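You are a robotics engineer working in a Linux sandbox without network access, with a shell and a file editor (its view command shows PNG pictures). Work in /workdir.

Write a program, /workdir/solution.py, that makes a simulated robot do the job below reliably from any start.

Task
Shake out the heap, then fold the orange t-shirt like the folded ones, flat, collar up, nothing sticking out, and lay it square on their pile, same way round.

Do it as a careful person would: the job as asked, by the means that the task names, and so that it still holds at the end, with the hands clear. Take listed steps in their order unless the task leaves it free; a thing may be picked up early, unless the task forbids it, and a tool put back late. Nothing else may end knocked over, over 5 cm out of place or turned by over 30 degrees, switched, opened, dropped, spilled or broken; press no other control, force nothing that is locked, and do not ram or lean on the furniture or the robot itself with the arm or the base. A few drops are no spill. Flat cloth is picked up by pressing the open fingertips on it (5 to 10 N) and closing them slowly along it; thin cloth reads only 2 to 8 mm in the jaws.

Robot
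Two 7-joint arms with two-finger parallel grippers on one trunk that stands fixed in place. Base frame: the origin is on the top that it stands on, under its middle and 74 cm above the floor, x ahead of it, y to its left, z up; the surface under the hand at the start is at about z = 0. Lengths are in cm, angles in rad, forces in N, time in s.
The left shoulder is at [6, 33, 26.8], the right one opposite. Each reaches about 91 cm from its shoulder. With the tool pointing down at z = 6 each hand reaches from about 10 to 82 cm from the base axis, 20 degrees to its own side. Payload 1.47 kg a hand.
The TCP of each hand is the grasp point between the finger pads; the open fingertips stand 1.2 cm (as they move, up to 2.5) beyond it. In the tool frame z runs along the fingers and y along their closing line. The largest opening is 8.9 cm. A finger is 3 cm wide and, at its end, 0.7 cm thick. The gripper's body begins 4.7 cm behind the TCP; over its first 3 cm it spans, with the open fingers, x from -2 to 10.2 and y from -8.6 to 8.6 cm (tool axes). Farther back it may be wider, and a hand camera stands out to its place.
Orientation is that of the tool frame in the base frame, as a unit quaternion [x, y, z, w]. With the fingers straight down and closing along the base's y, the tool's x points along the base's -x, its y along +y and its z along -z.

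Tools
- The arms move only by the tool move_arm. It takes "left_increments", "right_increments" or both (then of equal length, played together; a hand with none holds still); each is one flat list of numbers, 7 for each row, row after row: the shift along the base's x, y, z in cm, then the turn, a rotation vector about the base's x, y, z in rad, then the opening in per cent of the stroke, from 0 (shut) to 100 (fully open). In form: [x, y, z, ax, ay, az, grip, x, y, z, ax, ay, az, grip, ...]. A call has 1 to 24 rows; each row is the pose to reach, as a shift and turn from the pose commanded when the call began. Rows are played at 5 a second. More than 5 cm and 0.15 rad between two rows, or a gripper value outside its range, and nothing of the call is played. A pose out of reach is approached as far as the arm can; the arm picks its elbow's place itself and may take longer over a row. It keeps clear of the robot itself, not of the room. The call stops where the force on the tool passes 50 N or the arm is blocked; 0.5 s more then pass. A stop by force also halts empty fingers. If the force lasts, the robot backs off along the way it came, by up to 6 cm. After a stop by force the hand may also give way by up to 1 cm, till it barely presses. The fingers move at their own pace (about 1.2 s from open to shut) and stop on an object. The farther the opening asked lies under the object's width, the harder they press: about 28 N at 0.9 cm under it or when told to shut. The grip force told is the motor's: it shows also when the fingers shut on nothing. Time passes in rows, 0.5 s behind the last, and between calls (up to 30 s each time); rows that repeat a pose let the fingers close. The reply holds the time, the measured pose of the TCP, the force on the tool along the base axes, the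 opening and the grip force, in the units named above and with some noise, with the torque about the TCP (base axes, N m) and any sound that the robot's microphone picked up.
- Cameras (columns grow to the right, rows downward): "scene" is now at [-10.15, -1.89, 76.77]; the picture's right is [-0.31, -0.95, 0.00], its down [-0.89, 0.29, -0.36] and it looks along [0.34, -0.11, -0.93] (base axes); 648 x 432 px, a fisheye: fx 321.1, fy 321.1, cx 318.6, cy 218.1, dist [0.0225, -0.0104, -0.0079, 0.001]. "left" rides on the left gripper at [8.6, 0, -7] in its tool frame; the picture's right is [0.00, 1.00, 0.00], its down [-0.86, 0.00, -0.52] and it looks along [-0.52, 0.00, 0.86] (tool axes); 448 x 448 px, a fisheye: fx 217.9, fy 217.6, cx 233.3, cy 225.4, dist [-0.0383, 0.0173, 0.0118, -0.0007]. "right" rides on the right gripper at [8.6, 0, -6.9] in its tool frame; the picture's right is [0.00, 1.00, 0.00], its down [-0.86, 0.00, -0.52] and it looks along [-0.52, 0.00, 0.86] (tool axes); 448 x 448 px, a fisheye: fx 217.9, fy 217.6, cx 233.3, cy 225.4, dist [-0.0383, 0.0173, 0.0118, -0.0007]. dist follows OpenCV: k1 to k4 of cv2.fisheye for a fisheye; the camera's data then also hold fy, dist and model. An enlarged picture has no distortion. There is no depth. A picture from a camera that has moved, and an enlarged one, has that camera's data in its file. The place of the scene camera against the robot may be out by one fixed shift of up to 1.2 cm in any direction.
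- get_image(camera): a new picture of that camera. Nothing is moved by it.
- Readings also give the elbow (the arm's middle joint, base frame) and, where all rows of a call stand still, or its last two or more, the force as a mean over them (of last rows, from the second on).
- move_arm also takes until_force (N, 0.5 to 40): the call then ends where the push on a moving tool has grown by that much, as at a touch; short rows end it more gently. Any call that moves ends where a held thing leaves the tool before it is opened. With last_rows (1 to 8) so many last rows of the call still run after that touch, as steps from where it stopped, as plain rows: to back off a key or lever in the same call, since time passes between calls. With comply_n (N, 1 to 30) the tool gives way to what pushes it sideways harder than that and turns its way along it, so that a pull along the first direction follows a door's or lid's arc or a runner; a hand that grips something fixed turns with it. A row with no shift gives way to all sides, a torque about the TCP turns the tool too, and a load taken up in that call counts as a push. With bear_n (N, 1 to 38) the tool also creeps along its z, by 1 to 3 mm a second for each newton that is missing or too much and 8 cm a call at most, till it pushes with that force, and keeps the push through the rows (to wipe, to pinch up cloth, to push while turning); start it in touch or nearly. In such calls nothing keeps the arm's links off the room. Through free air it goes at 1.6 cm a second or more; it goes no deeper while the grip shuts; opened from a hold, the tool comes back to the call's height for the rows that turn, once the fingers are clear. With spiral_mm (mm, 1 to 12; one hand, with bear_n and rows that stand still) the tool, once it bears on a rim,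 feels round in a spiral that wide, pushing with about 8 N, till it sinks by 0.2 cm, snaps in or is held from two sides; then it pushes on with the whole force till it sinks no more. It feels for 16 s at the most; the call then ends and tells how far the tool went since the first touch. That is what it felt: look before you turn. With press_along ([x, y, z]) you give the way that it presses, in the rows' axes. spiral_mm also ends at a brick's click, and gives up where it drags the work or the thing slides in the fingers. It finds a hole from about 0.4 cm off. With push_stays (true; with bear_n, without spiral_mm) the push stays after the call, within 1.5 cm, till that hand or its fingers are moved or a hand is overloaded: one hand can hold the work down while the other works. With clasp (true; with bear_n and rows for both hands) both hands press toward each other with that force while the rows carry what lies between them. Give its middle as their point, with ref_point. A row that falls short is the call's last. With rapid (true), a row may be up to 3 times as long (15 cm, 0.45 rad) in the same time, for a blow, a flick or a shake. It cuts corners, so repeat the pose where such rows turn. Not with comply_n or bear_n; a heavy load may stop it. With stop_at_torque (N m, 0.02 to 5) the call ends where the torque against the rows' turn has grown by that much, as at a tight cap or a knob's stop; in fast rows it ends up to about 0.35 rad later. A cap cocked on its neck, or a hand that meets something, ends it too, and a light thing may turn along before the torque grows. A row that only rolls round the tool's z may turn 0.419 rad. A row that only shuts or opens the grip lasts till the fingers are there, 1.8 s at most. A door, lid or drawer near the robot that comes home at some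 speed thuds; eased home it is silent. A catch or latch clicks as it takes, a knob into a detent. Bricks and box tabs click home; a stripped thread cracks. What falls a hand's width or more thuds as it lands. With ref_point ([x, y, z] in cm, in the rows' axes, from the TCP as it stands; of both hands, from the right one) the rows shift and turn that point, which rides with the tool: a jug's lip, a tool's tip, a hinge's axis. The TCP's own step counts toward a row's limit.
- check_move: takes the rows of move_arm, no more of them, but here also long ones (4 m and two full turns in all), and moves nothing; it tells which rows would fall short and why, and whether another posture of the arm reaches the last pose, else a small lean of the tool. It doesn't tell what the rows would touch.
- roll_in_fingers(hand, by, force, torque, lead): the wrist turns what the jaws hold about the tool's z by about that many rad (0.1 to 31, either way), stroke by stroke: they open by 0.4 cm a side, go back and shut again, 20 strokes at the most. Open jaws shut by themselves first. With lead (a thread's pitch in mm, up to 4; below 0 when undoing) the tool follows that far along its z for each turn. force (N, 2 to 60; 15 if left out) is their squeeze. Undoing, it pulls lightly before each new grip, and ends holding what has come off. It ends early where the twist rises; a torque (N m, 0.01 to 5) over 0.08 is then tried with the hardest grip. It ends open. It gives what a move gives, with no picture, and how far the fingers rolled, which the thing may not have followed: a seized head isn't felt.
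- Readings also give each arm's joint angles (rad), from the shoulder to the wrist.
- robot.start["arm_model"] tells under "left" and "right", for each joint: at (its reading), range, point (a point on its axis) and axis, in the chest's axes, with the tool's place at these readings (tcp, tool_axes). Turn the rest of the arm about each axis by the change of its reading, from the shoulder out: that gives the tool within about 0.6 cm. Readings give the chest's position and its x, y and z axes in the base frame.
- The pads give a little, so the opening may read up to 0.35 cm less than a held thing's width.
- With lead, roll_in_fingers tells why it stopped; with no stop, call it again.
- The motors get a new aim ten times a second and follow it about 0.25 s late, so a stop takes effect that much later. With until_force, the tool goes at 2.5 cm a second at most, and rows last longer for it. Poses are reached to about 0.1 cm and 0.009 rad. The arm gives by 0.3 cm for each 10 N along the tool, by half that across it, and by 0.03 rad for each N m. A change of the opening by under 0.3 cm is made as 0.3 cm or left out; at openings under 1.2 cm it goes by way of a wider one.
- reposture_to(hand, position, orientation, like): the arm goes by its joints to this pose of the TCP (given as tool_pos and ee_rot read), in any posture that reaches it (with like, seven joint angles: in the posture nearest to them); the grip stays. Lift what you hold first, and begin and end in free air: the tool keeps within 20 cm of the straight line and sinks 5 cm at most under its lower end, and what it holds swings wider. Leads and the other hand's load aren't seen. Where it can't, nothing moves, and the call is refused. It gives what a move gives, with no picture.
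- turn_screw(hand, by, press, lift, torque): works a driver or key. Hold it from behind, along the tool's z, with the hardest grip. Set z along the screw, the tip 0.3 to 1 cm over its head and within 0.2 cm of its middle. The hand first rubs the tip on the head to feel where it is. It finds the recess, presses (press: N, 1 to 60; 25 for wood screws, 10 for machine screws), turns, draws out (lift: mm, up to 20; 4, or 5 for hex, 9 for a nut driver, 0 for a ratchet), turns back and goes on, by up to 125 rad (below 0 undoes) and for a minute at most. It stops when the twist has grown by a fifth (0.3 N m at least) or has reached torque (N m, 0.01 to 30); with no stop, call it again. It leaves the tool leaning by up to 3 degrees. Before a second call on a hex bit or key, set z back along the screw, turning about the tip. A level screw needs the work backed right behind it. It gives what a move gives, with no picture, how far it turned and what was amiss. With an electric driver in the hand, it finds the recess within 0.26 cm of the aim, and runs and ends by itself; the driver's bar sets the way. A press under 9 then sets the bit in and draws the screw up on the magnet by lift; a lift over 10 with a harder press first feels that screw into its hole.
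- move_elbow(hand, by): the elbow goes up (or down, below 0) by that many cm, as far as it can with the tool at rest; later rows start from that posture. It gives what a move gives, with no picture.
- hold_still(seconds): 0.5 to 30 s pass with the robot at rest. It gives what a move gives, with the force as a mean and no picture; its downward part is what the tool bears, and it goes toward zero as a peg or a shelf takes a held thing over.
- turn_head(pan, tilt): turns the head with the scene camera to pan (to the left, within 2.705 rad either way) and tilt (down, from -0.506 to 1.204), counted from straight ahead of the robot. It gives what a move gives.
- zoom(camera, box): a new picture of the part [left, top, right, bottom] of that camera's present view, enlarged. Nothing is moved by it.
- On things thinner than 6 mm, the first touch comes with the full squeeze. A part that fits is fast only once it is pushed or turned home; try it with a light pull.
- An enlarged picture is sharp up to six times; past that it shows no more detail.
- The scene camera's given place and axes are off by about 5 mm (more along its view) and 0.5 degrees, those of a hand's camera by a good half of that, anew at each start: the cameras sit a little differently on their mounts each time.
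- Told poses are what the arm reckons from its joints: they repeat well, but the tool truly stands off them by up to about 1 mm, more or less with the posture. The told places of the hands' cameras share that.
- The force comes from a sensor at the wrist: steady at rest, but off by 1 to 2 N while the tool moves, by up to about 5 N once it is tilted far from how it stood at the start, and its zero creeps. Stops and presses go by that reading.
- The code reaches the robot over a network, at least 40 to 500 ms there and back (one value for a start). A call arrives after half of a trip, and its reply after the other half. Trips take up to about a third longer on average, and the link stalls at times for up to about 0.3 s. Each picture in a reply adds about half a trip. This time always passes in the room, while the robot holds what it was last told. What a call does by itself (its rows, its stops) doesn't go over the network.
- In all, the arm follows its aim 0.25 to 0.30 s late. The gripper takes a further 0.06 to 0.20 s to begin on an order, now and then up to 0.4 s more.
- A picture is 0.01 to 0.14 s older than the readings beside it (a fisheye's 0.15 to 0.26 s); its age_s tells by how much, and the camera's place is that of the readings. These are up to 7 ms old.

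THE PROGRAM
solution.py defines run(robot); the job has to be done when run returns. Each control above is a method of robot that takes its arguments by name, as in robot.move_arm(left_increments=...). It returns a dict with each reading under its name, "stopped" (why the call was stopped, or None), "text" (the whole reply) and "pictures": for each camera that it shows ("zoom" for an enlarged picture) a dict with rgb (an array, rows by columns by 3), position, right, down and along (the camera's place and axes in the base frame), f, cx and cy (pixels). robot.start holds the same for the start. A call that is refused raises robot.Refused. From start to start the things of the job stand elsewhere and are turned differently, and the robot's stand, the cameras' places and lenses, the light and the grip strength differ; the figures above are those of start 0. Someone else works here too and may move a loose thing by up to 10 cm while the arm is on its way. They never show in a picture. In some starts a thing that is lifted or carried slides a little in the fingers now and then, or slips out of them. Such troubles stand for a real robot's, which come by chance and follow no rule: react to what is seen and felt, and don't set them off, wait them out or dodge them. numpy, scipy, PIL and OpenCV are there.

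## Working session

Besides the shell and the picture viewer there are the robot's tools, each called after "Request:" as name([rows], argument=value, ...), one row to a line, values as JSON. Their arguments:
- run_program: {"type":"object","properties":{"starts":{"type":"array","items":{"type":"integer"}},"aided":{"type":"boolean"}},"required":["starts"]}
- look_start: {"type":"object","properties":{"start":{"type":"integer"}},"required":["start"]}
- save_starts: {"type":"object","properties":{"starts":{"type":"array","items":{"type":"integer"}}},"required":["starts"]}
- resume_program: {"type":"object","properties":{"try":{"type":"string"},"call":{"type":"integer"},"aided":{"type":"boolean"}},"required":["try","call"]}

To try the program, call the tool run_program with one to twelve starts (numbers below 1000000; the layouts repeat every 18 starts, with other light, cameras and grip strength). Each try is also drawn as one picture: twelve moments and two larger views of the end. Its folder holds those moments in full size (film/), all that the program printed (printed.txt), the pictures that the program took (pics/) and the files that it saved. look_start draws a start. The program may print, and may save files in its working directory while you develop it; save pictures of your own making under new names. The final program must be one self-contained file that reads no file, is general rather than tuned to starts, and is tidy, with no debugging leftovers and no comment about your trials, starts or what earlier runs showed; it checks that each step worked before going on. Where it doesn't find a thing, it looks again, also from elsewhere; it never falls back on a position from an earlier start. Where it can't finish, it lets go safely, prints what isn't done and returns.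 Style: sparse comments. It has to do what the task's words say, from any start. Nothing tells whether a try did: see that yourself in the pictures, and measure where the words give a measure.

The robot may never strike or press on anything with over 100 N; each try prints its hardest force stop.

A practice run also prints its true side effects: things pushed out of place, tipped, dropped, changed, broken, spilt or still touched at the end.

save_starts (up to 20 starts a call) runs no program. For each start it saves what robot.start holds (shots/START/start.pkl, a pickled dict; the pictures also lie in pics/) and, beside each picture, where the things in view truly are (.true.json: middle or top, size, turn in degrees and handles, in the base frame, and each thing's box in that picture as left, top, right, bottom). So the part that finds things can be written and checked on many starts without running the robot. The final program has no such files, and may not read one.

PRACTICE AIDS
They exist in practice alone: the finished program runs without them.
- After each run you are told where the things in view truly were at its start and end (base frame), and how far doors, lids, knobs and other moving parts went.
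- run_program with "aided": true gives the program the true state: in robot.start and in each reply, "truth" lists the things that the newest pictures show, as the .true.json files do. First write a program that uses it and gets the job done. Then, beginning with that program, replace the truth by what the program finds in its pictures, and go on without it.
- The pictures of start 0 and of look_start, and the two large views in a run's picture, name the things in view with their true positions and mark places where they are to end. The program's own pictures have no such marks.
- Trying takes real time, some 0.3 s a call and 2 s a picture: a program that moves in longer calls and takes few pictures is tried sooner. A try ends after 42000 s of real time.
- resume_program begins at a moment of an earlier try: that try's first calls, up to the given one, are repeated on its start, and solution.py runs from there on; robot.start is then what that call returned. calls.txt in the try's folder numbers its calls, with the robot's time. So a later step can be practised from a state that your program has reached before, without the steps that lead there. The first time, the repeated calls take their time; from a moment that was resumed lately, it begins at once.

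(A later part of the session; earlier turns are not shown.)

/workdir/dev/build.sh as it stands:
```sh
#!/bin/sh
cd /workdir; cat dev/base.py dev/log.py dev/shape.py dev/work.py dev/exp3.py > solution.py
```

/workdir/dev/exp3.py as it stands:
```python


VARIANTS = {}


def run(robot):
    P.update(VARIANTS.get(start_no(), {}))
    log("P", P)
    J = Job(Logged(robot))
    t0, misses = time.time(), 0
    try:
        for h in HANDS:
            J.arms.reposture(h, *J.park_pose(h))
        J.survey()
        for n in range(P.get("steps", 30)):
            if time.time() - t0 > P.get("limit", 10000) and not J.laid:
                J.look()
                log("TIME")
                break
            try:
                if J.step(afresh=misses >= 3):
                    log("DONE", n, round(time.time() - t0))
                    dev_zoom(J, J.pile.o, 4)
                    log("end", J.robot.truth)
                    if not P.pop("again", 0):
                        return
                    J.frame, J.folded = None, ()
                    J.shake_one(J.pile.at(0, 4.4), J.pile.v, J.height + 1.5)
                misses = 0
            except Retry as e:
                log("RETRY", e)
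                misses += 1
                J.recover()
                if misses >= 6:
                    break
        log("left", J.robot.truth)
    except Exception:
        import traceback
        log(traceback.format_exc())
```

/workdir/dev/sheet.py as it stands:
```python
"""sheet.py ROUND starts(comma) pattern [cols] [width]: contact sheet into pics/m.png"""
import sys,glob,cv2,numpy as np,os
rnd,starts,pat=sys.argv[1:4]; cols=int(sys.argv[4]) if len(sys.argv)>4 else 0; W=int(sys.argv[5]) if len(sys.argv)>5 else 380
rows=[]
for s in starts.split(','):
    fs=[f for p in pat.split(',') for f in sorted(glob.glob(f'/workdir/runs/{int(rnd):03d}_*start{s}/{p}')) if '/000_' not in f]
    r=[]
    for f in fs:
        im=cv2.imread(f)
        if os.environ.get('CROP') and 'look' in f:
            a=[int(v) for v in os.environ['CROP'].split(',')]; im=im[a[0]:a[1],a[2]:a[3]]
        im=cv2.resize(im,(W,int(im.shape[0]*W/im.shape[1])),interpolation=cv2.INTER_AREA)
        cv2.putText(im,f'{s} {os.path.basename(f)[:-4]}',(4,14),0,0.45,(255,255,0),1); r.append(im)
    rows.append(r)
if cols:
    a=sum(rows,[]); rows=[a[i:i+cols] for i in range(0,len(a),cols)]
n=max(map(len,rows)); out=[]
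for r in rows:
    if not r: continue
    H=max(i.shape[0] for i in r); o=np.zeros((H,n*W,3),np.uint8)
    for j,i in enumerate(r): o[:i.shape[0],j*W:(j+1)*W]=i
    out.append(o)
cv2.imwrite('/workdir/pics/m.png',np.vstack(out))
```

```bash
cd /workdir/runs; for s in 87 89 86 81; do echo "## $s"; grep -nE "^packet" 012_start$s/log.txt | sed -n 2p; awk '/^packet/{n++} n==2' 012_start$s/log.txt | grep -E "^#" | grep -E "move:|let_go" | head -4 | cut -c1-330; done; ls 012_start87 012_start87/film; for d in 011_*; do echo "## $d L$(( ${d##*start} % 18 ))"; awk '/^packet/{n++} n==2' $d/log.txt | grep -E "^#" | grep -E "move:" | sed -n 2,3p | cut -c1-260; done
```

```text
## 87
81:packet [43.9 -5.2] -0.21 [22.  25.4] bulge 0.8 dent 0.9 spot [-0.2  7.1]
#68 move:move_arm t=122.5 (+2.9, real 275/4024) | l [48.4, 2.5, 31.3] F[0, 0, -1] o0.29 g28 j3=1.2 | r [44.8, -14.8, 31.7] F[0, 0, 0] o0.29 g28 j3=0.5 
#69 move:move_arm t=126.4 (+3.9, real 280/4304) | l [56.5, 47.1, 29.1] F[0, 0, 0] o0.29 g28 j3=-0.9 | r [58.4, 30.0, 29.5] F[0, 0, 0] o0.29 g28 j3=2.3 
#70 move:move_arm t=129.7 (+3.3, real 206/4510) | l [35.2, 45.1, 7.8] F[1, 0, 1] o0.29 g28 j3=0.2 | r [37.1, 27.7, 8.1] F[1, 0, 0] o0.24 g28 j3=2.7 
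#71 let_go:move_arm t=131.9 (+2.2, real 102/4613) | l [31.7, 44.6, 10.7] F[0, 0, 0] o4.49 g0 j3=0.2 | r [33.5, 27.4, 11.0] F[0, 0, 0] o4.44 g0 j3=2.6 
## 89
80:packet [43.  -5.3] -0.22 [22.  25.7] bulge 0.3 dent 0.4 spot [-0.2  7.1]
#67 move:move_arm t=135.4 (+3.1, real 198/4869) | l [47.8, 2.6, 31.7] F[0, 0, 0] o0.32 g22 j3=1.1 | r [43.8, -15.3, 32.2] F[0, 0, 0] o0.41 g22 j3=0.3 
#68 move:move_arm t=139.1 (+3.7, real 213/5082) | l [57.3, 42.0, 29.4] F[0, 0, -1] o0.27 g22 j3=1.1 | r [57.5, 23.9, 29.8] F[-1, 0, 0] o0.41 g22 j3=2.2 
#69 move:move_arm t=142.9 (+3.8, real 239/5321) | l [36.1, 41.9, 8.1] F[0, 0, 0] o0.27 g22 j3=1.1 | r [36.3, 23.6, 8.5] F[0, 0, 0] o0.41 g23 j3=2.8 
#70 let_go:move_arm t=145.8 (+2.9, real 181/5502) | l [32.1, 41.8, 11.1] F[0, 0, -1] o4.4 g0 j3=0.6 | r [32.2, 23.7, 11.5] F[0, 0, 0] o4.4 g0 j3=2.7 
## 86
70:packet [ 44.9 -10.3] -0.29 [21.3 24.5] bulge 0.3 dent 0.4 spot [-0.8  6.2]
#60 move:move_arm t=112.0 (+3.2, real 226/4689) | l [50.4, -3.7, 30.6] F[0, 0, -1] o0.49 g23 j3=0.8 | r [45.9, -19.8, 31.0] F[-2, 1, 0] o0.43 g24 j3=0.6 
#61 move:move_arm t=115.9 (+3.9, real 256/4945) | l [56.8, 44.5, 28.2] F[1, 0, 0] o0.43 g23 j3=-1.2 | r [52.3, 28.7, 28.6] F[-2, 1, 1] o0.43 g22 j3=1.7 
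#62 move:move_arm t=119.2 (+3.3, real 232/5178) | l [37.6, 50.2, 8.2] F[2, 0, 1] o0.49 g22 j3=-0.9 | r [33.0, 34.4, 8.4] F[0, 0, 1] o0.43 g23 j3=2.1 
#63 let_go:move_arm t=121.7 (+2.5, real 162/5340) | l [33.8, 51.3, 11.1] F[0, 0, 0] o4.49 g0 j3=-0.7 | r [29.2, 35.5, 11.4] F[-1, 0, 0] o4.46 g0 j3=2.2 
## 81
81:packet [ 42.9 -11.4] -0.35 [21.8 25.3] bulge 0.6 dent 0.5 spot [0.  6.4]
#68 move:move_arm t=119.8 (+2.8, real 309/4279) | l [49.6, -5.3, 30.4] F[0, 0, -1] o0.49 g28 j3=1.5 | r [44.0, -21.3, 31.0] F[0, -1, -1] o0.36 g28 j3=0.2 
#69 move:move_arm t=123.9 (+4.1, real 269/4547) | l [58.6, 42.7, 28.2] F[0, 0, -1] o0.49 g27 j3=-0.2 | r [53.5, 27.0, 28.6] F[1, -2, -1] o0.36 g28 j3=2.1 
#70 move:move_arm t=127.2 (+3.3, real 244/4791) | l [39.1, 49.3, 7.7] F[3, -2, 5] o0.52 g28 j3=-0.1 | r [33.7, 33.6, 7.8] F[1, -1, 1] o0.36 g28 j3=2.6 
#71 let_go:move_arm t=130.6 (+3.4, real 242/5033) | l [35.1, 50.6, 10.4] F[0, 0, -1] o4.48 g0 j3=-0.2 | r [29.9, 35.0, 10.8] F[0, -1, 0] o4.48 g0 j3=2.5 
012_start87:
calls.txt
film
film.png
log.txt
look01.png
look02.png
look03.png
look04.png
look05.png
look06.png
look07.png
look08.png
look09.png
look10.png
look11.png
pics
printed.txt
solution.py

012_start87/film:
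00_0s.png
01_13s.png
02_33s.png
03_51s.png
04_68s.png
05_89s.png
06_108s.png
07_130s.png
08_155s.png
09_182s.png
10_218s.png
11_256s.png
## 011_start54 L0
## 011_start55 L1
## 011_start56 L2
#60 move:move_arm t=117.3 (+4.4, real 197/5379) | l [56.8, 44.7, 26.5] F[0, 1, 0] o0.44 g28 j3=0.2 | r [52.2, 28.8, 26.9] F[0, 1, 0] o0.29 g28 j3=1.8 
#62 move:move_arm t=121.4 (+4.1, real 206/5603) | l [38.3, 50.1, 8.2] F[1, 0, 1] o0.44 g28 j3=0.0 | r [33.6, 34.3, 8.5] F[0, 0, 0] o0.29 g28 j3=2.2 
## 011_start57 L3
#69 move:move_arm t=131.8 (+4.2, real 195/5524) | l [59.6, 44.2, 28.0] F[0, -1, -1] o0.36 g22 j3=1.0 | r [55.9, 28.0, 28.3] F[0, -1, -2] o0.23 g22 j3=2.2 
#71 move:move_arm t=135.3 (+3.5, real 163/5695) | l [39.2, 48.8, 7.5] F[4, -1, 7] o0.4 g22 j3=1.2 | r [35.4, 32.6, 7.8] F[1, 0, 3] o0.23 g21 j3=2.7 
## 011_start58 L4
## 011_start59 L5
## 011_start60 L6
## 011_start61 L7
## 011_start63 L9
## 011_start64 L10
## 011_start70 L16
#60 move:move_arm t=128.9 (+4.8, real 167/5721) | l [53.2, 49.6, 27.5] F[0, 0, -1] o0.48 g23 j3=-0.4 | r [52.8, 33.5, 27.9] F[0, 0, 0] o0.38 g3 j3=2.2 
#62 move:move_arm t=132.8 (+3.9, real 89/5819) | l [33.6, 50.2, 8.0] F[1, 0, 0] o0.48 g23 j3=-0.0 | r [33.2, 34.0, 8.3] F[0, 0, 0] o0.29 g23 j3=2.7 
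## 011_start73 L1
```

```bash
cd /workdir/dev; python3 - <<'EOF'
s=open('exp3.py').read()
s=s.replace("VARIANTS = {}","""VARIANTS = {
    109: dict(limit=11500), 127: dict(limit=11500, force=[1]), 112: dict(limit=11500), 130: dict(limit=11500, force=[1]), 114: dict(limit=11500), 118: dict(limit=11500, force=[1]),
    105: dict(again=1, limit=11000), 107: dict(again=1, limit=11000), 108: dict(again=1, limit=11000, crease=24.3, side_z=0.9), 113: dict(again=1, limit=11000, tow_sweep=0, half_z=1.6),
    115: dict(again=1, limit=11000, depth=3.5, crease=23.4), 120: dict(force=[1, 1], limit=11000, tow_sweep=3.5, tow_depth=4),
}""")
open('exp3.py','w').write(s)
EOF
./build.sh; for k in 108 109; do timeout 200 python3 fake.py $k; tail -3 /tmp/dry_start$k/log.txt | cut -c1-200; grep -c . /tmp/dry_start$k/log.txt; grep -A8 Traceback /tmp/dry_start$k/log.txt; done; cp ../solution.py solution_r13.py
```

```text
#279 let_go:move_arm t=361.4 (+1.8, real 0/43) | l [24.8, -2.9, 6.7] F[0, 0, 0] o4.44 g0 j3=0.0 | r [53.8, 4.0, 6.6] F[0, 0, 0] o4.44 g0 j3=0.0 
#280 park:move_arm t=363.4 (+2.0, real 0/43) | l [29.0, 46.0, 30.5] F[0, 0, 0] o4.44 g0 j3=0.0 | r [29.0, -46.0, 30.5] F[0, 0, 0] o4.44 g0 j3=0.0 
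left [{'name': 'orange t-shirt', 'centre': [31.7, -3.8, 0.2], 'corners': [[19.4, -31.5, 0.3], [57.9, -21.7, 0.3], [57.4, 14.8, 0.2], [18.6, 23.4, 0.3]], 'top_z': 0.7, 'own_corners': [[57.4, 14.8, 0.2]
402
#369 let_go:move_arm t=481.8 (+1.6, real 0/50) | l [29.0, 46.0, 30.5] F[0, 0, 0] o4.44 g0 j3=0.0 | r [37.8, -45.0, 7.5] F[0, 0, 0] o4.44 g0 j3=0.0 
#370 park:move_arm t=483.4 (+1.6, real 0/50) | l [29.0, 46.0, 30.5] F[0, 0, 0] o4.44 g0 j3=0.0 | r [29.0, -46.0, 30.5] F[0, 0, 0] o4.44 g0 j3=0.0 
left [{'name': 'orange t-shirt', 'centre': [35.2, -22.9, 3.5], 'corners': [[31.2, -31.4, 1.0], [45.5, -30.0, 1.3], [38.8, -13.3, 1.0], [26.5, -16.0, 0.6]], 'top_z': 12.8, 'own_corners': [[43.3, -23.4,
493
```

Request:
run_program(starts=[109,127,112,130,114,118,105,107,108,113,115,120], aided=true)

```text
start 109: the program ran to its end; ended at 281 s after 115 calls; force stops 0; side effects: none; picture: runs/013_start109/film.png
truly, at the start (base frame, cm): orange t-shirt middle [35.2, -22.9, 3.5], its own corners (two of the hem, then the upper outer ends) [[43.3, -23.4, 0.2], [35.4, -25.4, 0.2], [33.5, -13.2, 0.1], [41.2, -30.3, 0.4]], the middle of its top edge [27.3, -17.4, 0.1], 17% lying open; folded orange t-shirt middle [42.8, 39.5, 3.1], turned 87.0 degrees; folded orange t-shirt middle [42.0, 40.6, 1.0], turned 84.0 degrees
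truly, at the end (base frame, cm): orange t-shirt middle [47.3, 39.3, 4.6], its own corners (two of the hem, then the upper outer ends) [[38.1, 36.3, 4.3], [54.1, 24.2, 0.5], [51.6, 53.4, 0.1], [45.3, 28.9, 5.5]], the middle of its top edge [32.6, 45.8, 4.3], 37% lying open; folded orange t-shirt middle [42.8, 39.5, 3.1], turned 87.0 degrees; folded orange t-shirt middle [42.0, 40.6, 1.0], turned 84.0 degrees

start 127: the program ran to its end; ended at 280 s after 145 calls; force stops 0; side effects: none; picture: runs/013_start127/film.png
truly, at the start (base frame, cm): orange t-shirt middle [35.2, -22.9, 3.5], its own corners (two of the hem, then the upper outer ends) [[43.3, -23.4, 0.2], [35.4, -25.4, 0.2], [33.5, -13.2, 0.1], [41.2, -30.3, 0.4]], the middle of its top edge [27.3, -17.4, 0.1], 17% lying open; folded orange t-shirt middle [42.8, 39.5, 3.1], turned 87.0 degrees; folded orange t-shirt middle [42.0, 40.6, 1.0], turned 84.0 degrees
truly, at the end (base frame, cm): orange t-shirt middle [44.9, 39.7, 5.5], its own corners (two of the hem, then the upper outer ends) [[32.8, 36.9, 5.3], [33.4, 44.5, 4.6], [44.0, 48.6, 5.0], [49.9, 33.2, 5.6]], the middle of its top edge [32.4, 40.1, 5.0], 27% lying open; folded orange t-shirt middle [42.8, 39.5, 3.1], turned 87.0 degrees; folded orange t-shirt middle [42.0, 40.6, 1.0], turned 84.0 degrees

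start 112: the program ran to its end; ended at 455 s after 223 calls; force stops 2, the hardest at 63 N; side effects: none; picture: runs/013_start112/film.png
truly, at the start (base frame, cm): orange t-shirt middle [30.2, -17.8, 3.5], its own corners (two of the hem, then the upper outer ends) [[38.3, -18.4, 0.2], [30.4, -20.3, 0.2], [28.5, -8.2, 0.1], [36.2, -25.3, 0.4]], the middle of its top edge [22.3, -12.4, 0.1], 17% lying open; folded orange t-shirt middle [37.2, 43.6, 3.1], turned 89.0 degrees; folded orange t-shirt middle [36.2, 44.5, 1.0], turned 86.0 degrees
truly, at the end (base frame, cm): orange t-shirt middle [39.0, -0.2, 0.7], its own corners (two of the hem, then the upper outer ends) [[15.4, -14.4, 0.2], [23.2, 18.3, 0.1], [43.9, 24.4, 0.3], [48.6, -28.0, 0.2]], the middle of its top edge [41.6, -2.8, 0.5], 67% lying open; folded orange t-shirt middle [37.2, 43.6, 3.1], turned 89.0 degrees; folded orange t-shirt middle [36.2, 44.5, 1.0], turned 86.0 degrees

start 130: the program ran to its end; ended at 420 s after 193 calls; force stops 0; side effects: none; picture: runs/013_start130/film.png
truly, at the start (base frame, cm): orange t-shirt middle [30.2, -17.9, 3.5], its own corners (two of the hem, then the upper outer ends) [[38.3, -18.4, 0.2], [30.4, -20.3, 0.2], [28.5, -8.2, 0.1], [36.2, -25.3, 0.4]], the middle of its top edge [22.3, -12.4, 0.1], 17% lying open; folded orange t-shirt middle [37.2, 43.6, 3.1], turned 89.0 degrees; folded orange t-shirt middle [36.3, 44.5, 1.0], turned 86.0 degrees
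truly, at the end (base frame, cm): orange t-shirt middle [47.9, 0.0, 1.4], its own corners (two of the hem, then the upper outer ends) [[56.6, 4.0, 1.1], [57.8, -7.7, 0.3], [46.0, -6.7, 1.5], [46.0, 11.8, 1.0]], the middle of its top edge [59.9, -3.6, 0.9], 27% lying open; folded orange t-shirt middle [37.2, 43.6, 3.1], turned 89.0 degrees; folded orange t-shirt middle [36.3, 44.5, 1.0], turned 86.0 degrees

start 114: the program ran to its end; ended at 510 s after 243 calls; force stops 0; side effects: none; picture: runs/013_start114/film.png
truly, at the start (base frame, cm): orange t-shirt middle [40.2, -32.9, 3.5], its own corners (two of the hem, then the upper outer ends) [[48.3, -33.4, 0.2], [40.4, -35.4, 0.2], [38.5, -23.2, 0.1], [46.2, -40.3, 0.4]], the middle of its top edge [32.3, -27.4, 0.1], 17% lying open; folded orange t-shirt middle [46.7, 29.0, 3.1], turned 93.0 degrees; folded orange t-shirt middle [45.6, 29.6, 1.0], turned 90.0 degrees
truly, at the end (base frame, cm): orange t-shirt middle [38.2, -6.6, 0.6], its own corners (two of the hem, then the upper outer ends) [[10.7, -16.9, 0.4], [15.6, 9.9, 1.3], [51.2, -1.7, 1.0], [46.4, -22.8, 0.5]], the middle of its top edge [59.9, -8.6, 0.5], 79% lying open; folded orange t-shirt middle [46.7, 29.0, 3.1], turned 93.0 degrees; folded orange t-shirt middle [45.6, 29.6, 1.0], turned 90.0 degrees

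start 118: the program ran to its end; ended at 430 s after 226 calls; force stops 0; side effects: none; picture: runs/013_start118/film.png
truly, at the start (base frame, cm): orange t-shirt middle [36.8, -26.2, 3.5], its own corners (two of the hem, then the upper outer ends) [[28.7, -25.6, 0.2], [36.6, -23.7, 0.2], [38.4, -35.8, 0.1], [30.8, -18.8, 0.4]], the middle of its top edge [44.7, -31.6, 0.1], 16% lying open; folded orange t-shirt middle [39.2, 34.9, 3.1], turned 87.0 degrees; folded orange t-shirt middle [38.3, 36.0, 1.0], turned 85.0 degrees
truly, at the end (base frame, cm): orange t-shirt middle [37.6, -16.2, 1.4], its own corners (two of the hem, then the upper outer ends) [[12.7, -26.0, 0.5], [15.2, -14.8, 1.0], [49.7, -5.1, 0.4], [48.0, -17.7, 0.7]], the middle of its top edge [52.1, -9.8, 2.4], 34% lying open; folded orange t-shirt middle [39.1, 32.4, 3.1], turned 86.0 degrees; folded orange t-shirt middle [38.3, 35.7, 1.0], turned 85.0 degrees

start 105: the program ran to its end; ended at 384 s after 164 calls; force stops 0; side effects: none; picture: runs/013_start105/film.png
truly, at the start (base frame, cm): orange t-shirt middle [35.4, -2.7, 0.2], its own corners (two of the hem, then the upper outer ends) [[61.3, 15.6, 0.2], [61.5, -20.8, 0.3], [22.8, -30.2, 0.3], [22.6, 24.7, 0.3]], the middle of its top edge [13.0, -2.8, 0.2], 100% lying open; folded orange t-shirt middle [47.0, 37.6, 3.1], turned 98.0 degrees; folded orange t-shirt middle [45.6, 37.6, 1.0], turned 95.0 degrees
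truly, at the end (base frame, cm): orange t-shirt middle [37.9, -2.0, 0.8], its own corners (two of the hem, then the upper outer ends) [[14.0, -12.3, 0.5], [13.4, 8.8, 1.3], [44.3, 11.0, 0.1], [51.2, -20.4, 0.2]], the middle of its top edge [59.4, 3.6, 0.3], 76% lying open; folded orange t-shirt middle [47.0, 37.6, 3.1], turned 98.0 degrees; folded orange t-shirt middle [45.6, 37.6, 1.0], turned 95.0 degrees

start 107: the program ran to its end; ended at 388 s after 168 calls; force stops 0; side effects: none; picture: runs/013_start107/film.png
truly, at the start (base frame, cm): orange t-shirt middle [37.8, -8.9, 0.2], its own corners (two of the hem, then the upper outer ends) [[62.6, 10.9, 0.2], [64.8, -25.5, 0.3], [26.8, -37.0, 0.3], [23.5, 17.8, 0.3]], the middle of its top edge [15.4, -10.2, 0.2], 100% lying open; folded orange t-shirt middle [45.6, 33.0, 3.1], turned 93.0 degrees; folded orange t-shirt middle [44.5, 33.5, 1.0], turned 90.0 degrees
truly, at the end (base frame, cm): orange t-shirt middle [45.1, -7.4, 1.4], its own corners (two of the hem, then the upper outer ends) [[33.9, -11.0, 0.8], [33.9, -4.9, 0.7], [43.3, -2.1, 0.9], [50.4, -14.7, 1.5]], the middle of its top edge [32.5, -5.2, 0.9], 26% lying open; folded orange t-shirt middle [45.6, 33.0, 3.1], turned 93.0 degrees; folded orange t-shirt middle [44.5, 33.5, 1.0], turned 90.0 degrees

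start 108: the program ran to its end; ended at 381 s after 193 calls; force stops 0; side effects: none; picture: runs/013_start108/film.png
truly, at the start (base frame, cm): orange t-shirt middle [31.7, -3.8, 0.2], its own corners (two of the hem, then the upper outer ends) [[57.4, 14.8, 0.2], [57.9, -21.7, 0.3], [19.4, -31.5, 0.3], [18.6, 23.4, 0.3]], the middle of its top edge [9.3, -4.2, 0.2], 100% lying open; folded orange t-shirt middle [45.2, 37.6, 3.1], turned 78.0 degrees; folded orange t-shirt middle [44.5, 39.0, 1.0], turned 75.0 degrees
truly, at the end (base frame, cm): orange t-shirt middle [38.8, -11.4, 2.1], its own corners (two of the hem, then the upper outer ends) [[35.4, 6.5, 0.5], [42.8, 0.2, 0.2], [39.5, -14.3, 1.3], [29.3, 0.2, 1.2]], the middle of its top edge [37.9, -9.1, 2.5], 24% lying open; folded orange t-shirt middle [45.3, 37.6, 3.1], turned 78.0 degrees; folded orange t-shirt middle [44.5, 39.0, 1.0], turned 75.0 degrees

start 113: the program ran to its end; ended at 382 s after 195 calls; force stops 0; side effects: none; picture: runs/013_start113/film.png
truly, at the start (base frame, cm): orange t-shirt middle [35.3, -2.4, 0.2], its own corners (two of the hem, then the upper outer ends) [[61.1, 16.0, 0.2], [61.4, -20.5, 0.3], [22.8, -29.9, 0.3], [22.4, 24.9, 0.3]], the middle of its top edge [12.9, -2.6, 0.2], 100% lying open; folded orange t-shirt middle [47.3, 39.7, 3.1], turned 93.0 degrees; folded orange t-shirt middle [46.2, 40.2, 1.0], turned 91.0 degrees
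truly, at the end (base frame, cm): orange t-shirt middle [37.7, -18.0, 2.3], its own corners (two of the hem, then the upper outer ends) [[37.2, -29.9, 4.4], [27.3, -10.3, 0.2], [43.6, -8.9, 3.5], [42.6, -19.1, 2.4]], the middle of its top edge [36.7, -28.2, 4.6], 21% lying open; folded orange t-shirt middle [47.3, 39.7, 3.1], turned 93.0 degrees; folded orange t-shirt middle [46.2, 40.2, 1.0], turned 91.0 degrees

start 115: the program ran to its end; ended at 375 s after 170 calls; force stops 1, the hardest at 65 N; side effects: none; picture: runs/013_start115/film.png
truly, at the start (base frame, cm): orange t-shirt middle [36.7, -4.5, 0.2], its own corners (two of the hem, then the upper outer ends) [[60.9, 16.1, 0.2], [64.2, -20.3, 0.3], [26.6, -33.0, 0.3], [21.5, 21.7, 0.3]], the middle of its top edge [14.4, -6.6, 0.2], 100% lying open; folded orange t-shirt middle [45.3, 38.7, 3.1], turned 100.0 degrees; folded orange t-shirt middle [44.0, 38.6, 1.0], turned 97.0 degrees
truly, at the end (base frame, cm): orange t-shirt middle [37.2, 0.3, 1.4], its own corners (two of the hem, then the upper outer ends) [[47.8, 5.0, 1.4], [49.6, -4.4, 1.1], [42.8, 0.4, 0.5], [37.2, 5.3, 1.0]], the middle of its top edge [35.3, -1.1, 2.2], 29% lying open; folded orange t-shirt middle [45.3, 38.7, 3.1], turned 100.0 degrees; folded orange t-shirt middle [43.9, 38.6, 1.0], turned 97.0 degrees

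start 120: the program ran to its end; ended at 185 s after 92 calls; force stops 0; side effects: none; picture: runs/013_start120/film.png
truly, at the start (base frame, cm): orange t-shirt middle [36.5, -2.5, 0.2], its own corners (two of the hem, then the upper outer ends) [[61.8, 16.6, 0.2], [63.1, -19.9, 0.3], [24.8, -30.4, 0.3], [22.9, 24.4, 0.3]], the middle of its top edge [14.1, -3.3, 0.2], 100% lying open; folded orange t-shirt middle [46.7, 37.0, 3.1], turned 89.0 degrees; folded orange t-shirt middle [45.7, 37.9, 1.0], turned 87.0 degrees
truly, at the end (base frame, cm): orange t-shirt middle [48.0, 36.3, 5.4], its own corners (two of the hem, then the upper outer ends) [[36.9, 32.4, 5.2], [36.9, 41.1, 5.0], [47.3, 41.9, 5.1], [51.3, 25.7, 4.9]], the middle of its top edge [35.2, 38.4, 4.3], 28% lying open; folded orange t-shirt middle [46.7, 37.0, 3.1], turned 89.0 degrees; folded orange t-shirt middle [45.7, 37.9, 1.0], turned 87.0 degrees
```

```bash
cd /workdir/runs; for s in 109 127 112 130 114 118; do echo "## $s"; grep -hE "^(look|match|hanging|span|RETRY|TIME|DONE|packet|on pile|Trace|pile)" 013_start$s/log.txt | sed -E "s/\{'top_z.*'lies_open': ([0-9.]+).*/open \1/" | cut -c1-150 | awk '{printf "%s%s", (/^look/?"\n":" | "), $0}' | cut -c1-330; echo; done
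```

```text
## 109
 | pile [43.11167746 39.68169844] 84.30615003753246 [20.58913566 22.77541342] 3.7904180424565963 shift [-1.30528465 -1.50667107] table 61.72745490981966 
look 1 302 open 0.17 | match () [ 65.1 -46.8] 2.91 hem 1.5 off 0.22 over 0.36 sleeve 25.2 bare 0.831 ease 0.0 | hanging 53.4 pale 0.0
look 2 512 open 0.26 | match () [ 23.  -59.3] 1.46 hem 0 off 0.19 over 1.36 sleeve 14.0 bare 0.573 ease 0.0 | hanging 54.7 pale 0.0 | span 30.8 None
look 3 1288 open 0.68 | match () [66.  -4.4] 3.15 hem 0 off 0.22 over 7.44 sleeve 16.7 bare 0.221 ease 0.0 | hanging 48.9 pale 0.0 | span 19.9 hem
look 4 1524 open 0.8 | match () [62.1 -7. ] 3.09 hem 0 off 0.22 over 0.0 sleeve 19.1 bare 0.133 ease 0.0 | hanging 42.4 pale 0.109 | span 27.6 shoulders
look 5 1760 open 0.92 | match () [60.  -3.8] 3.16 hem 1.5 off 0.0 over 0.0 sleeve 21.4 bare 0.028 ease 0.0
look 6 1419 open 0.75 | match (1,) [60.4  1.1] 3.16 hem 1.5 off 0.01 over 0.0 sleeve 23.9 bare 0.021 ease 1
look 7 986 open 0.52 | match (1, -1) [60.8 -0.4] 3.15 hem 0 off 0.04 over 0.0 sleeve 25.1 bare 0.052 ease 1
look 8 537 open 0.28 | packet [48.5  0.3] -3.13 [22.  24.5] bulge 0.5 dent 0.8 spot [-1.9  3.2] D 15.5
look 9 529 open 0.27 | packet [44.1 -5.5] -0.3 [22.  25.2] bulge 0.8 dent 1.1 spot [-1.7  5.3] D 17.9 | on pile [-1.1  1.9] -0.13 | packet [45.1 40.6] -0.23 [23.1 25.2] bulge 2.6 dent 1.5 spot [-1.4  1.9] D 14.5 | DONE 9 7921

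## 127
 | pile [43.64284405 39.71287745] 84.80734606336051 [20.73066804 22.96247504] 3.560596330278978 shift [-1.25355095 -0.40141084] table 61.701092989592155 
look 1 304 open 0.17 | match () [ 63.9 -47. ] 2.9 hem 1.5 off 0.22 over 0.88 sleeve 25.0 bare 0.832 ease 0.0 | hanging 52.4 pale 0.0
look 2 520 open 0.27 | match () [ 61.3 -29.8] 3.14 hem 0 off 0.43 over 1.92 sleeve 14.0 bare 0.676 ease 0.0 | hanging 52.3 pale 0.0 | span 26.9 None
look 3 1158 open 0.59 | match () [44.3 16.2] 4.62 hem 3 off 0.38 over 0.0 sleeve 25.1 bare 0.332 ease 0.0 | hanging 44.4 pale 0.039 | span 39.1 None
look 4 1522 open 0.8 | match () [ 21.6 -25. ] 0.84 hem 3 off 0.51 over 58.56 sleeve 25.2 bare 0.17 ease 0.0 | hanging 46.9 pale 0.079 | span 31.0 hem
look 5 1532 open 0.78 | match () [ 6.4 -2.2] 0.02 hem 3 off 0.33 over 8.4 sleeve 14.0 bare 0.099 ease 0.0 | hanging 49.5 pale 0.0 | span 36.1 shoulders
look 6 1754 open 0.93 | match () [15.6 -2.2] -0.01 hem 0 off 0.0 over 0.0 sleeve 19.5 bare 0.012 ease 0.2 | hanging 48.9 pale 0.117 | span 31.9 hem
look 7 1791 open 0.93 | match () [10.3 -2.3] -0.0 hem 0 off 0.0 over 0.0 sleeve 20.0 bare 0.027 ease 0.4
look 8 1441 open 0.75 | match (-1,) [ 9.9 -0.5] 0.01 hem 0 off 0.0 over 0.0 sleeve 23.5 bare 0.021 ease 1
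look 9 1018 open 0.54 | match (-1, 1) [ 9.  -2.8] 0.03 hem 1.5 off 0.0 over 0.0 sleeve 25.1 bare 0.018 ease 1
look 10 516 open 0.28 | packet [23.4 -2.2] 0.07 [21.4 24.9] bulge 0.7 dent 0.7 spot [-0.2  4.8] D 17.3
look 11 512 open 0.27 | packet [42.6 -4.6] -0.26 [21.1 25. ] bulge 0.7 dent 0.5 spot [-0.6  5.1] D 17.6 | on pile [-0.2  0.8] 0.03 | packet [44.4 39.8] -0.06 [20.5 23.6] bulge 1.1 dent 0.5 spot [-0.2  4.3] D 16.0 | DONE 11 8251

## 112
 | pile [37.28195482 44.07782441] 86.5520479091821 [20.597396   22.63518356] 4.03080708957992 shift [-0.02745115  0.28234654] table 56.56352705410823 71.
look 1 303 open 0.17 | match () [ 56.9 -44.2] 2.78 hem 0 off 0.25 over 0.48 sleeve 25.2 bare 0.823 ease 0.0 | hanging 38.4 pale 0.0
look 2 670 open 0.36 | match () [ 58.9 -22.5] 3.03 hem 0 off 0.49 over 20.56 sleeve 14.8 bare 0.6 ease 0.0 | hanging 28.4 pale 0.0 | span 48.9 None
look 3 1080 open 0.59 | match () [ 45.3 -29.5] 1.51 hem 3 off 0.17 over 20.64 sleeve 21.7 bare 0.184 ease 0.0 | hanging 46.4 pale 0.0 | span 27.4 hem
look 4 1327 open 0.76 | match () [63.  -0.5] 3.16 hem 0 off 0.25 over 0.72 sleeve 16.9 bare 0.157 ease 0.0 | hanging 37.7 pale 0.062 | span 33.8 shoulders
look 5 1410 open 0.75 | match () [12.1  1.3] -0.06 hem 0 off 0.19 over 0.08 sleeve 16.9 bare 0.144 ease 0.0 | hanging 44.7 pale 0.0 | span 30.7 hem
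look 6 1371 open 0.78 | match () [14.6 -1.7] -0.13 hem 0 off 0.35 over 5.96 sleeve 14.5 bare 0.126 ease 0.2 | hanging 39.2 pale 0.112 | span 30.8 shoulders
look 7 1724 open 0.95 | match () [53.   0.7] 3.28 hem 1.5 off 0.12 over 0.0 sleeve 21.6 bare 0.07 ease 0.4 | RETRY a hand did not get there
look 8 1725 open 0.95 | match () [52.9  1.1] 3.29 hem 1.5 off 0.15 over 0.0 sleeve 21.7 bare 0.071 ease 0.4 | RETRY a hand did not get there
look 9 1724 open 0.95 | match () [53.1  0.7] 3.28 hem 1.5 off 0.12 over 0.0 sleeve 21.4 bare 0.071 ease 0.4 | RETRY a hand did not get there
look 10 1724 open 0.95 | RETRY a hand did not get there
look 11 1723 open 0.95 | RETRY a hand did not get there
look 12 1726 open 0.95 | hanging 45.8 pale 0.0 | span 39.2 None
look 13 1430 open 0.78 | match () [19.2 17.7] 5.5 hem 0 off 0.46 over 12.0 sleeve 25.1 bare 0.218 ease 0.6 | RETRY a move was cut short
look 14 498 open 0.28 | match () [ 43.6 -37.5] 1.24 hem 0 off 0.45 over 1.4 sleeve 24.4 bare 0.632 ease 0.6 | hanging 32.9 pale 0.016 | span 51.1 None
look 15 1072 open 0.58 | match () [64.3 16.9] 4.05 hem 0 off 0.08 over 1.36 sleeve 21.9 bare 0.172 ease 0.8 | hanging 47.8 pale 0.073 | span 38.9 hem
look 16 1640 open 0.89 | match () [25.4 24.3] 4.89 hem 3 off 0.48 over 2.24 sleeve 22.4 bare 0.101 ease 1.0 | hanging 45.8 pale 0.0 | span 32.3 shoulders
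look 17 1393 open 0.8 | match () [41.5 29.2] 4.71 hem 0 off 0.36 over 0.0 sleeve 25.2 bare 0.183 ease 1.0 | hanging 45.2 pale 0.113 | span 28.8 hem
look 18 1483 open 0.8 | match () [23.5 29.4] 4.92 hem 0 off 0.52 over 0.0 sleeve 23.1 bare 0.252 ease 1.0 | RETRY the fingers missed the cloth
look 19 1486 open 0.81 | match () [25.9 29. ] 4.92 hem 0 off 0.59 over 0.0 sleeve 24.5 bare 0.24 ease 1.0 | hanging 37.5 pale 0.0 | span 48.7 None
look 20 1265 open 0.67 | TIME

## 130
 | pile [37.39959428 44.42485841] 86.29053957007956 [20.46036853 22.63731828] 3.3887369095177498 shift [0.01840679 0.13644935] table 56.4277297356817 72.
look 1 305 open 0.17 | match () [ 56.6 -45. ] 2.78 hem 0 off 0.28 over 0.56 sleeve 25.2 bare 0.822 ease 0.0 | hanging 54.1 pale 0.0
look 2 507 open 0.27 | match () [ 70.6 -38.7] 3.09 hem 0 off 0.16 over 0.0 sleeve 25.1 bare 0.56 ease 0.0 | hanging 34.4 pale 0.0 | span 40.4 hem
look 3 1014 open 0.53 | match () [48.5 23.5] 4.69 hem 3 off 0.25 over 0.0 sleeve 25.2 bare 0.198 ease 0.0 | hanging 46.1 pale 0.051 | span 38.8 None
look 4 1357 open 0.73 | match () [ 18.4 -25.6] 0.81 hem 1.5 off 0.48 over 17.16 sleeve 25.2 bare 0.243 ease 0.0 | hanging 28.4 pale 0.0 | span 46.6 None
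look 5 1313 open 0.7 | match () [40.1 21.2] 4.78 hem 3 off 0.04 over 0.0 sleeve 20.8 bare 0.11 ease 0.0 | hanging 50.9 pale 0.0 | span 27.6 hem
look 6 1408 open 0.79 | match () [12.8 -2.2] -0.12 hem 0 off 0.25 over 0.0 sleeve 14.0 bare 0.122 ease 0.2 | hanging 42.1 pale 0.065 | span 29.0 shoulders
look 7 1566 open 0.85 | match () [53.1 -7.1] 3.12 hem 3 off 0.28 over 0.0 sleeve 17.5 bare 0.09 ease 0.4 | hanging 48.1 pale 0.0 | span 32.2 hem
look 8 1155 open 0.67 | match () [71.5  4. ] 3.13 hem 0 off 0.16 over 0.0 sleeve 18.0 bare 0.073 ease 0.6 | hanging 28.4 pale 0.0 | span 46.9 None
look 9 1282 open 0.67 | match () [16.2  1. ] -0.09 hem 3 off 0.0 over 14.92 sleeve 22.4 bare 0.113 ease 0.8 | hanging 45.2 pale 0.0 | span 32.0 hem
look 10 1442 open 0.82 | match () [62.8 -2.6] 3.17 hem 0 off 0.1 over 0.0 sleeve 20.1 bare 0.062 ease 1.0 | hanging 39.9 pale 0.111 | span 27.9 shoulders
look 11 1670 open 0.9 | match () [55.3 -2.5] 3.14 hem 0 off 0.3 over 0.0 sleeve 19.3 bare 0.083 ease 1.0 | hanging 49.0 pale 0.0 | span 31.1 hem
look 12 1640 open 0.92 | match () [60.3 -3.5] 3.16 hem 0 off 0.0 over 0.0 sleeve 20.8 bare 0.027 ease 1.0
look 13 1330 open 0.75 | match (1,) [61.6  1.4] 3.15 hem 0 off 0.04 over 0.0 sleeve 25.2 bare 0.014 ease 1
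look 14 896 open 0.52 | match (1, -1) [62.3 -0.4] 3.14 hem 0 off 0.02 over 0.12 sleeve 25.1 bare 0.016 ease 1
look 15 399 open 0.27 | TIME

## 114
 | pile [47.02381141 29.33973081] 90.4139481607233 [20.64447457 22.88103665] 3.735458475939999 shift [-1.6812054  -0.75120706] table 67.10911884301217 56
look 1 312 open 0.17 | match () [ 24.5 -29.4] 5.37 hem 3 off 0.31 over 0.0 sleeve 14.0 bare 0.769 ease 0.0 | hanging 53.8 pale 0.0
look 2 561 open 0.29 | match () [ 25.4 -66.4] 1.52 hem 0 off 0.47 over 0.0 sleeve 19.0 bare 0.549 ease 0.0 | hanging 32.4 pale 0.0 | span 44.7 None
look 3 1386 open 0.71 | match () [ 71.3 -17.5] 3.08 hem 0 off 0.38 over 88.52 sleeve 21.6 bare 0.282 ease 0.0 | hanging 46.9 pale 0.082 | span 27.0 hem
look 4 1600 open 0.82 | match () [ 57.7 -20.5] 2.46 hem 0 off 0.37 over 19.0 sleeve 25.0 bare 0.171 ease 0.0 | hanging 50.7 pale 0.0 | span 27.5 shoulders
look 5 1805 open 0.93 | match () [15.1 -5.2] -0.15 hem 1.5 off 0.06 over 0.0 sleeve 22.0 bare 0.028 ease 0.0
look 6 1480 open 0.76 | match (-1,) [16.  -3.1] -0.16 hem 0 off 0.01 over 0.04 sleeve 23.7 bare 0.026 ease 1 | RETRY a hand did not get there
look 7 1481 open 0.76 | match (-1,) [16.1 -3. ] -0.16 hem 0 off 0.02 over 0.04 sleeve 23.7 bare 0.025 ease 1 | RETRY a hand did not get there
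look 8 1480 open 0.76 | match (-1,) [16.1 -3. ] -0.16 hem 0 off 0.02 over 0.0 sleeve 23.7 bare 0.025 ease 1 | RETRY a hand did not get there
look 9 1480 open 0.76 | hanging 50.4 pale 0.117 | span 20.2 hem
look 10 1430 open 0.74 | match () [ 57.1 -20.7] 2.41 hem 0 off 0.43 over 3.4 sleeve 24.9 bare 0.239 ease 0.2 | hanging 53.0 pale 0.0 | span 25.7 shoulders
look 11 1651 open 0.85 | match () [ 60.6 -23.1] 2.45 hem 0 off 0.26 over 17.36 sleeve 14.0 bare 0.129 ease 0.4 | hanging 47.8 pale 0.118 | span 28.0 hem
look 12 1665 open 0.86 | match () [ 57.6 -20.4] 2.47 hem 0 off 0.45 over 32.6 sleeve 25.2 bare 0.149 ease 0.6 | hanging 49.8 pale 0.0 | span 26.9 shoulders
look 13 1732 open 0.89 | match () [15.5 -5.5] -0.14 hem 0 off 0.02 over 0.0 sleeve 17.6 bare 0.05 ease 0.8
look 14 1466 open 0.75 | match (-1,) [16.3 -3. ] -0.15 hem 0 off 0.0 over 0.0 sleeve 23.2 bare 0.022 ease 1 | RETRY a hand did not get there
look 15 1465 open 0.75 | match (-1,) [16.4 -3. ] -0.15 hem 0 off 0.0 over 0.0 sleeve 23.2 bare 0.021 ease 1 | RETRY a hand did not get there
look 16 1464 open 0.75 | match (-1,) [16.3 -3. ] -0.15 hem 0 off 0.0 over 0.0 sleeve 23.2 bare 0.021 ease 1 | RETRY a hand did not get there
look 17 1466 open 0.75 | hanging 47.8 pale 0.116 | span 23.7 hem
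look 18 1421 open 0.74 | match () [ 58.1 -19.5] 2.44 hem 0 off 0.42 over 4.44 sleeve 25.0 bare 0.24 ease 1.0 | hanging 53.0 pale 0.0 | span 23.3 shoulders
look 19 1495 open 0.77 | match () [ 60.1 -23.7] 2.43 hem 0 off 0.46 over 12.76 sleeve 14.0 bare 0.215 ease 1.0 | hanging 46.6 pale 0.112 | span 27.8 hem
look 20 1470 open 0.77 | match () [ 54.1 -16.7] 2.46 hem 0 off 0.54 over 9.64 sleeve 25.1 bare 0.23 ease 1.0 | hanging 50.4 pale 0.0 | span 24.5 shoulders
look 21 1527 open 0.79 | match () [ 60.9 -23.5] 2.41 hem 0 off 0.35 over 15.28 sleeve 14.0 bare 0.187 ease 1.0 | hanging 46.1 pale 0.132 | span 28.9 hem
look 22 1517 open 0.79 | TIME

## 118
 | pile [39.58501848 34.99980342] 84.6246845790942 [20.72795807 22.84813813] 3.9083899521142533 shift [0.39304451 1.01709787] table 62.07380427243173 61.
look 1 343 open 0.16 | match () [ 61.7 -54.7] 2.7 hem 0 off 0.27 over 2.88 sleeve 25.2 bare 0.806 ease 0.0 | hanging 47.0 pale 0.0
look 2 624 open 0.34 | match () [ 67.4 -23.9] 3.15 hem 0 off 0.45 over 2.2 sleeve 14.0 bare 0.601 ease 0.0 | hanging 34.8 pale 0.0 | span 43.9 None
look 3 1301 open 0.69 | match () [ 24.  -15.5] 0.15 hem 0 off 0.0 over 0.0 sleeve 17.5 bare 0.085 ease 0.0 | hanging 43.8 pale 0.095 | span 32.4 hem
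look 4 1741 open 0.94 | match () [ 9.8 -2. ] -0.03 hem 3 off 0.0 over 0.0 sleeve 22.1 bare 0.022 ease 0.0 | hanging 51.9 pale 0.0 | span 26.3 shoulders
look 5 1696 open 0.91 | match () [14.3 -3.8] -0.03 hem 0 off 0.0 over 0.0 sleeve 19.7 bare 0.032 ease 0.0
look 6 1416 open 0.77 | match (-1,) [14.2 -1.4] -0.03 hem 0 off 0.0 over 0.0 sleeve 22.8 bare 0.009 ease 1
look 7 1031 open 0.56 | match (-1, 1) [14.2 -3.4] -0.01 hem 0 off 0.0 over 0.0 sleeve 25.1 bare 0.004 ease 1
look 8 535 open 0.29 | packet [27.5 -3.8] 0.0 [22.8 24.2] bulge 0.8 dent 0.5 spot [0.1 5.1] D 17.2
look 9 529 open 0.29 | packet [43.  -4.6] -0.32 [22.2 24.8] bulge 0.5 dent 0.7 spot [-0.2  5.3] D 17.7 | on pile [-1.6 -2. ] 1.64 | packet [37.8 36.8] 1.55 [24.5 22.5] bulge 0.8 dent 1.3 spot [1.7 2.6] D 13.8
look 10 False open 0.27 | hanging 35.6 pale 0.0
look 11 395 open 0.21 | match () [ 73.3 -28.5] 2.27 hem 0 off 0.34 over 11.6 sleeve 22.3 bare 0.703 ease 0.0 | hanging 55.9 pale 0.0
look 12 632 open 0.35 | match () [28.   0.1] 5.54 hem 1.5 off 0.65 over 0.76 sleeve 25.1 bare 0.625 ease 0.2 | hanging 26.7 pale 0.005 | span 54.9 None
look 13 1165 open 0.63 | match () [ 67.1 -29.8] 2.47 hem 1.5 off 0.13 over 1.68 sleeve 16.1 bare 0.28 ease 0.4 | hanging 42.2 pale 0.0 | span 34.2 None
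look 14 1484 open 0.8 | match () [64.4 -3. ] 3.18 hem 0 off 0.21 over 20.76 sleeve 14.0 bare 0.172 ease 0.6 | hanging 42.5 pale 0.089 | span 31.1 hem
look 15 1630 open 0.86 | match () [ 7.9 -2. ] 0.02 hem 3 off 0.16 over 0.0 sleeve 20.7 bare 0.055 ease 0.8 | RETRY a move was cut short | pile [30.76714712  6.63776276] 157.06168278387858 [22.92156211 38.18434828] 3.941769596064743 shift [0.35700475 0.96540506] table 62.01836084784157 61
look 16 1638 open 0.87 | match (-1,) [7.3 5. ] 0.01 hem 3 off 0.44 over 105.28 sleeve 25.2 bare 0.036 ease 1 | match () [ 6.9 -0.2] 0.02 hem 3 off 0.22 over 0.0 sleeve 21.4 bare 0.05 ease 0.8 | RETRY a move was cut short
look 17 636 open 0.34 | match () [ 13.2 -22.7] -0.19 hem 1.5 off 0.44 over 0.4 sleeve 14.0 bare 0.67 ease 0.8 | RETRY a hand did not get down
look 18 636 open 0.34 | RETRY a hand did not get down
look 19 635 open 0.34 | TIME
```

```bash
cd /workdir/dev; CROP=0,380,60,560 python3 sheet.py 13 109,127,112,130,114,118 'look*.png' 10 200
```

```text
(no output)
```

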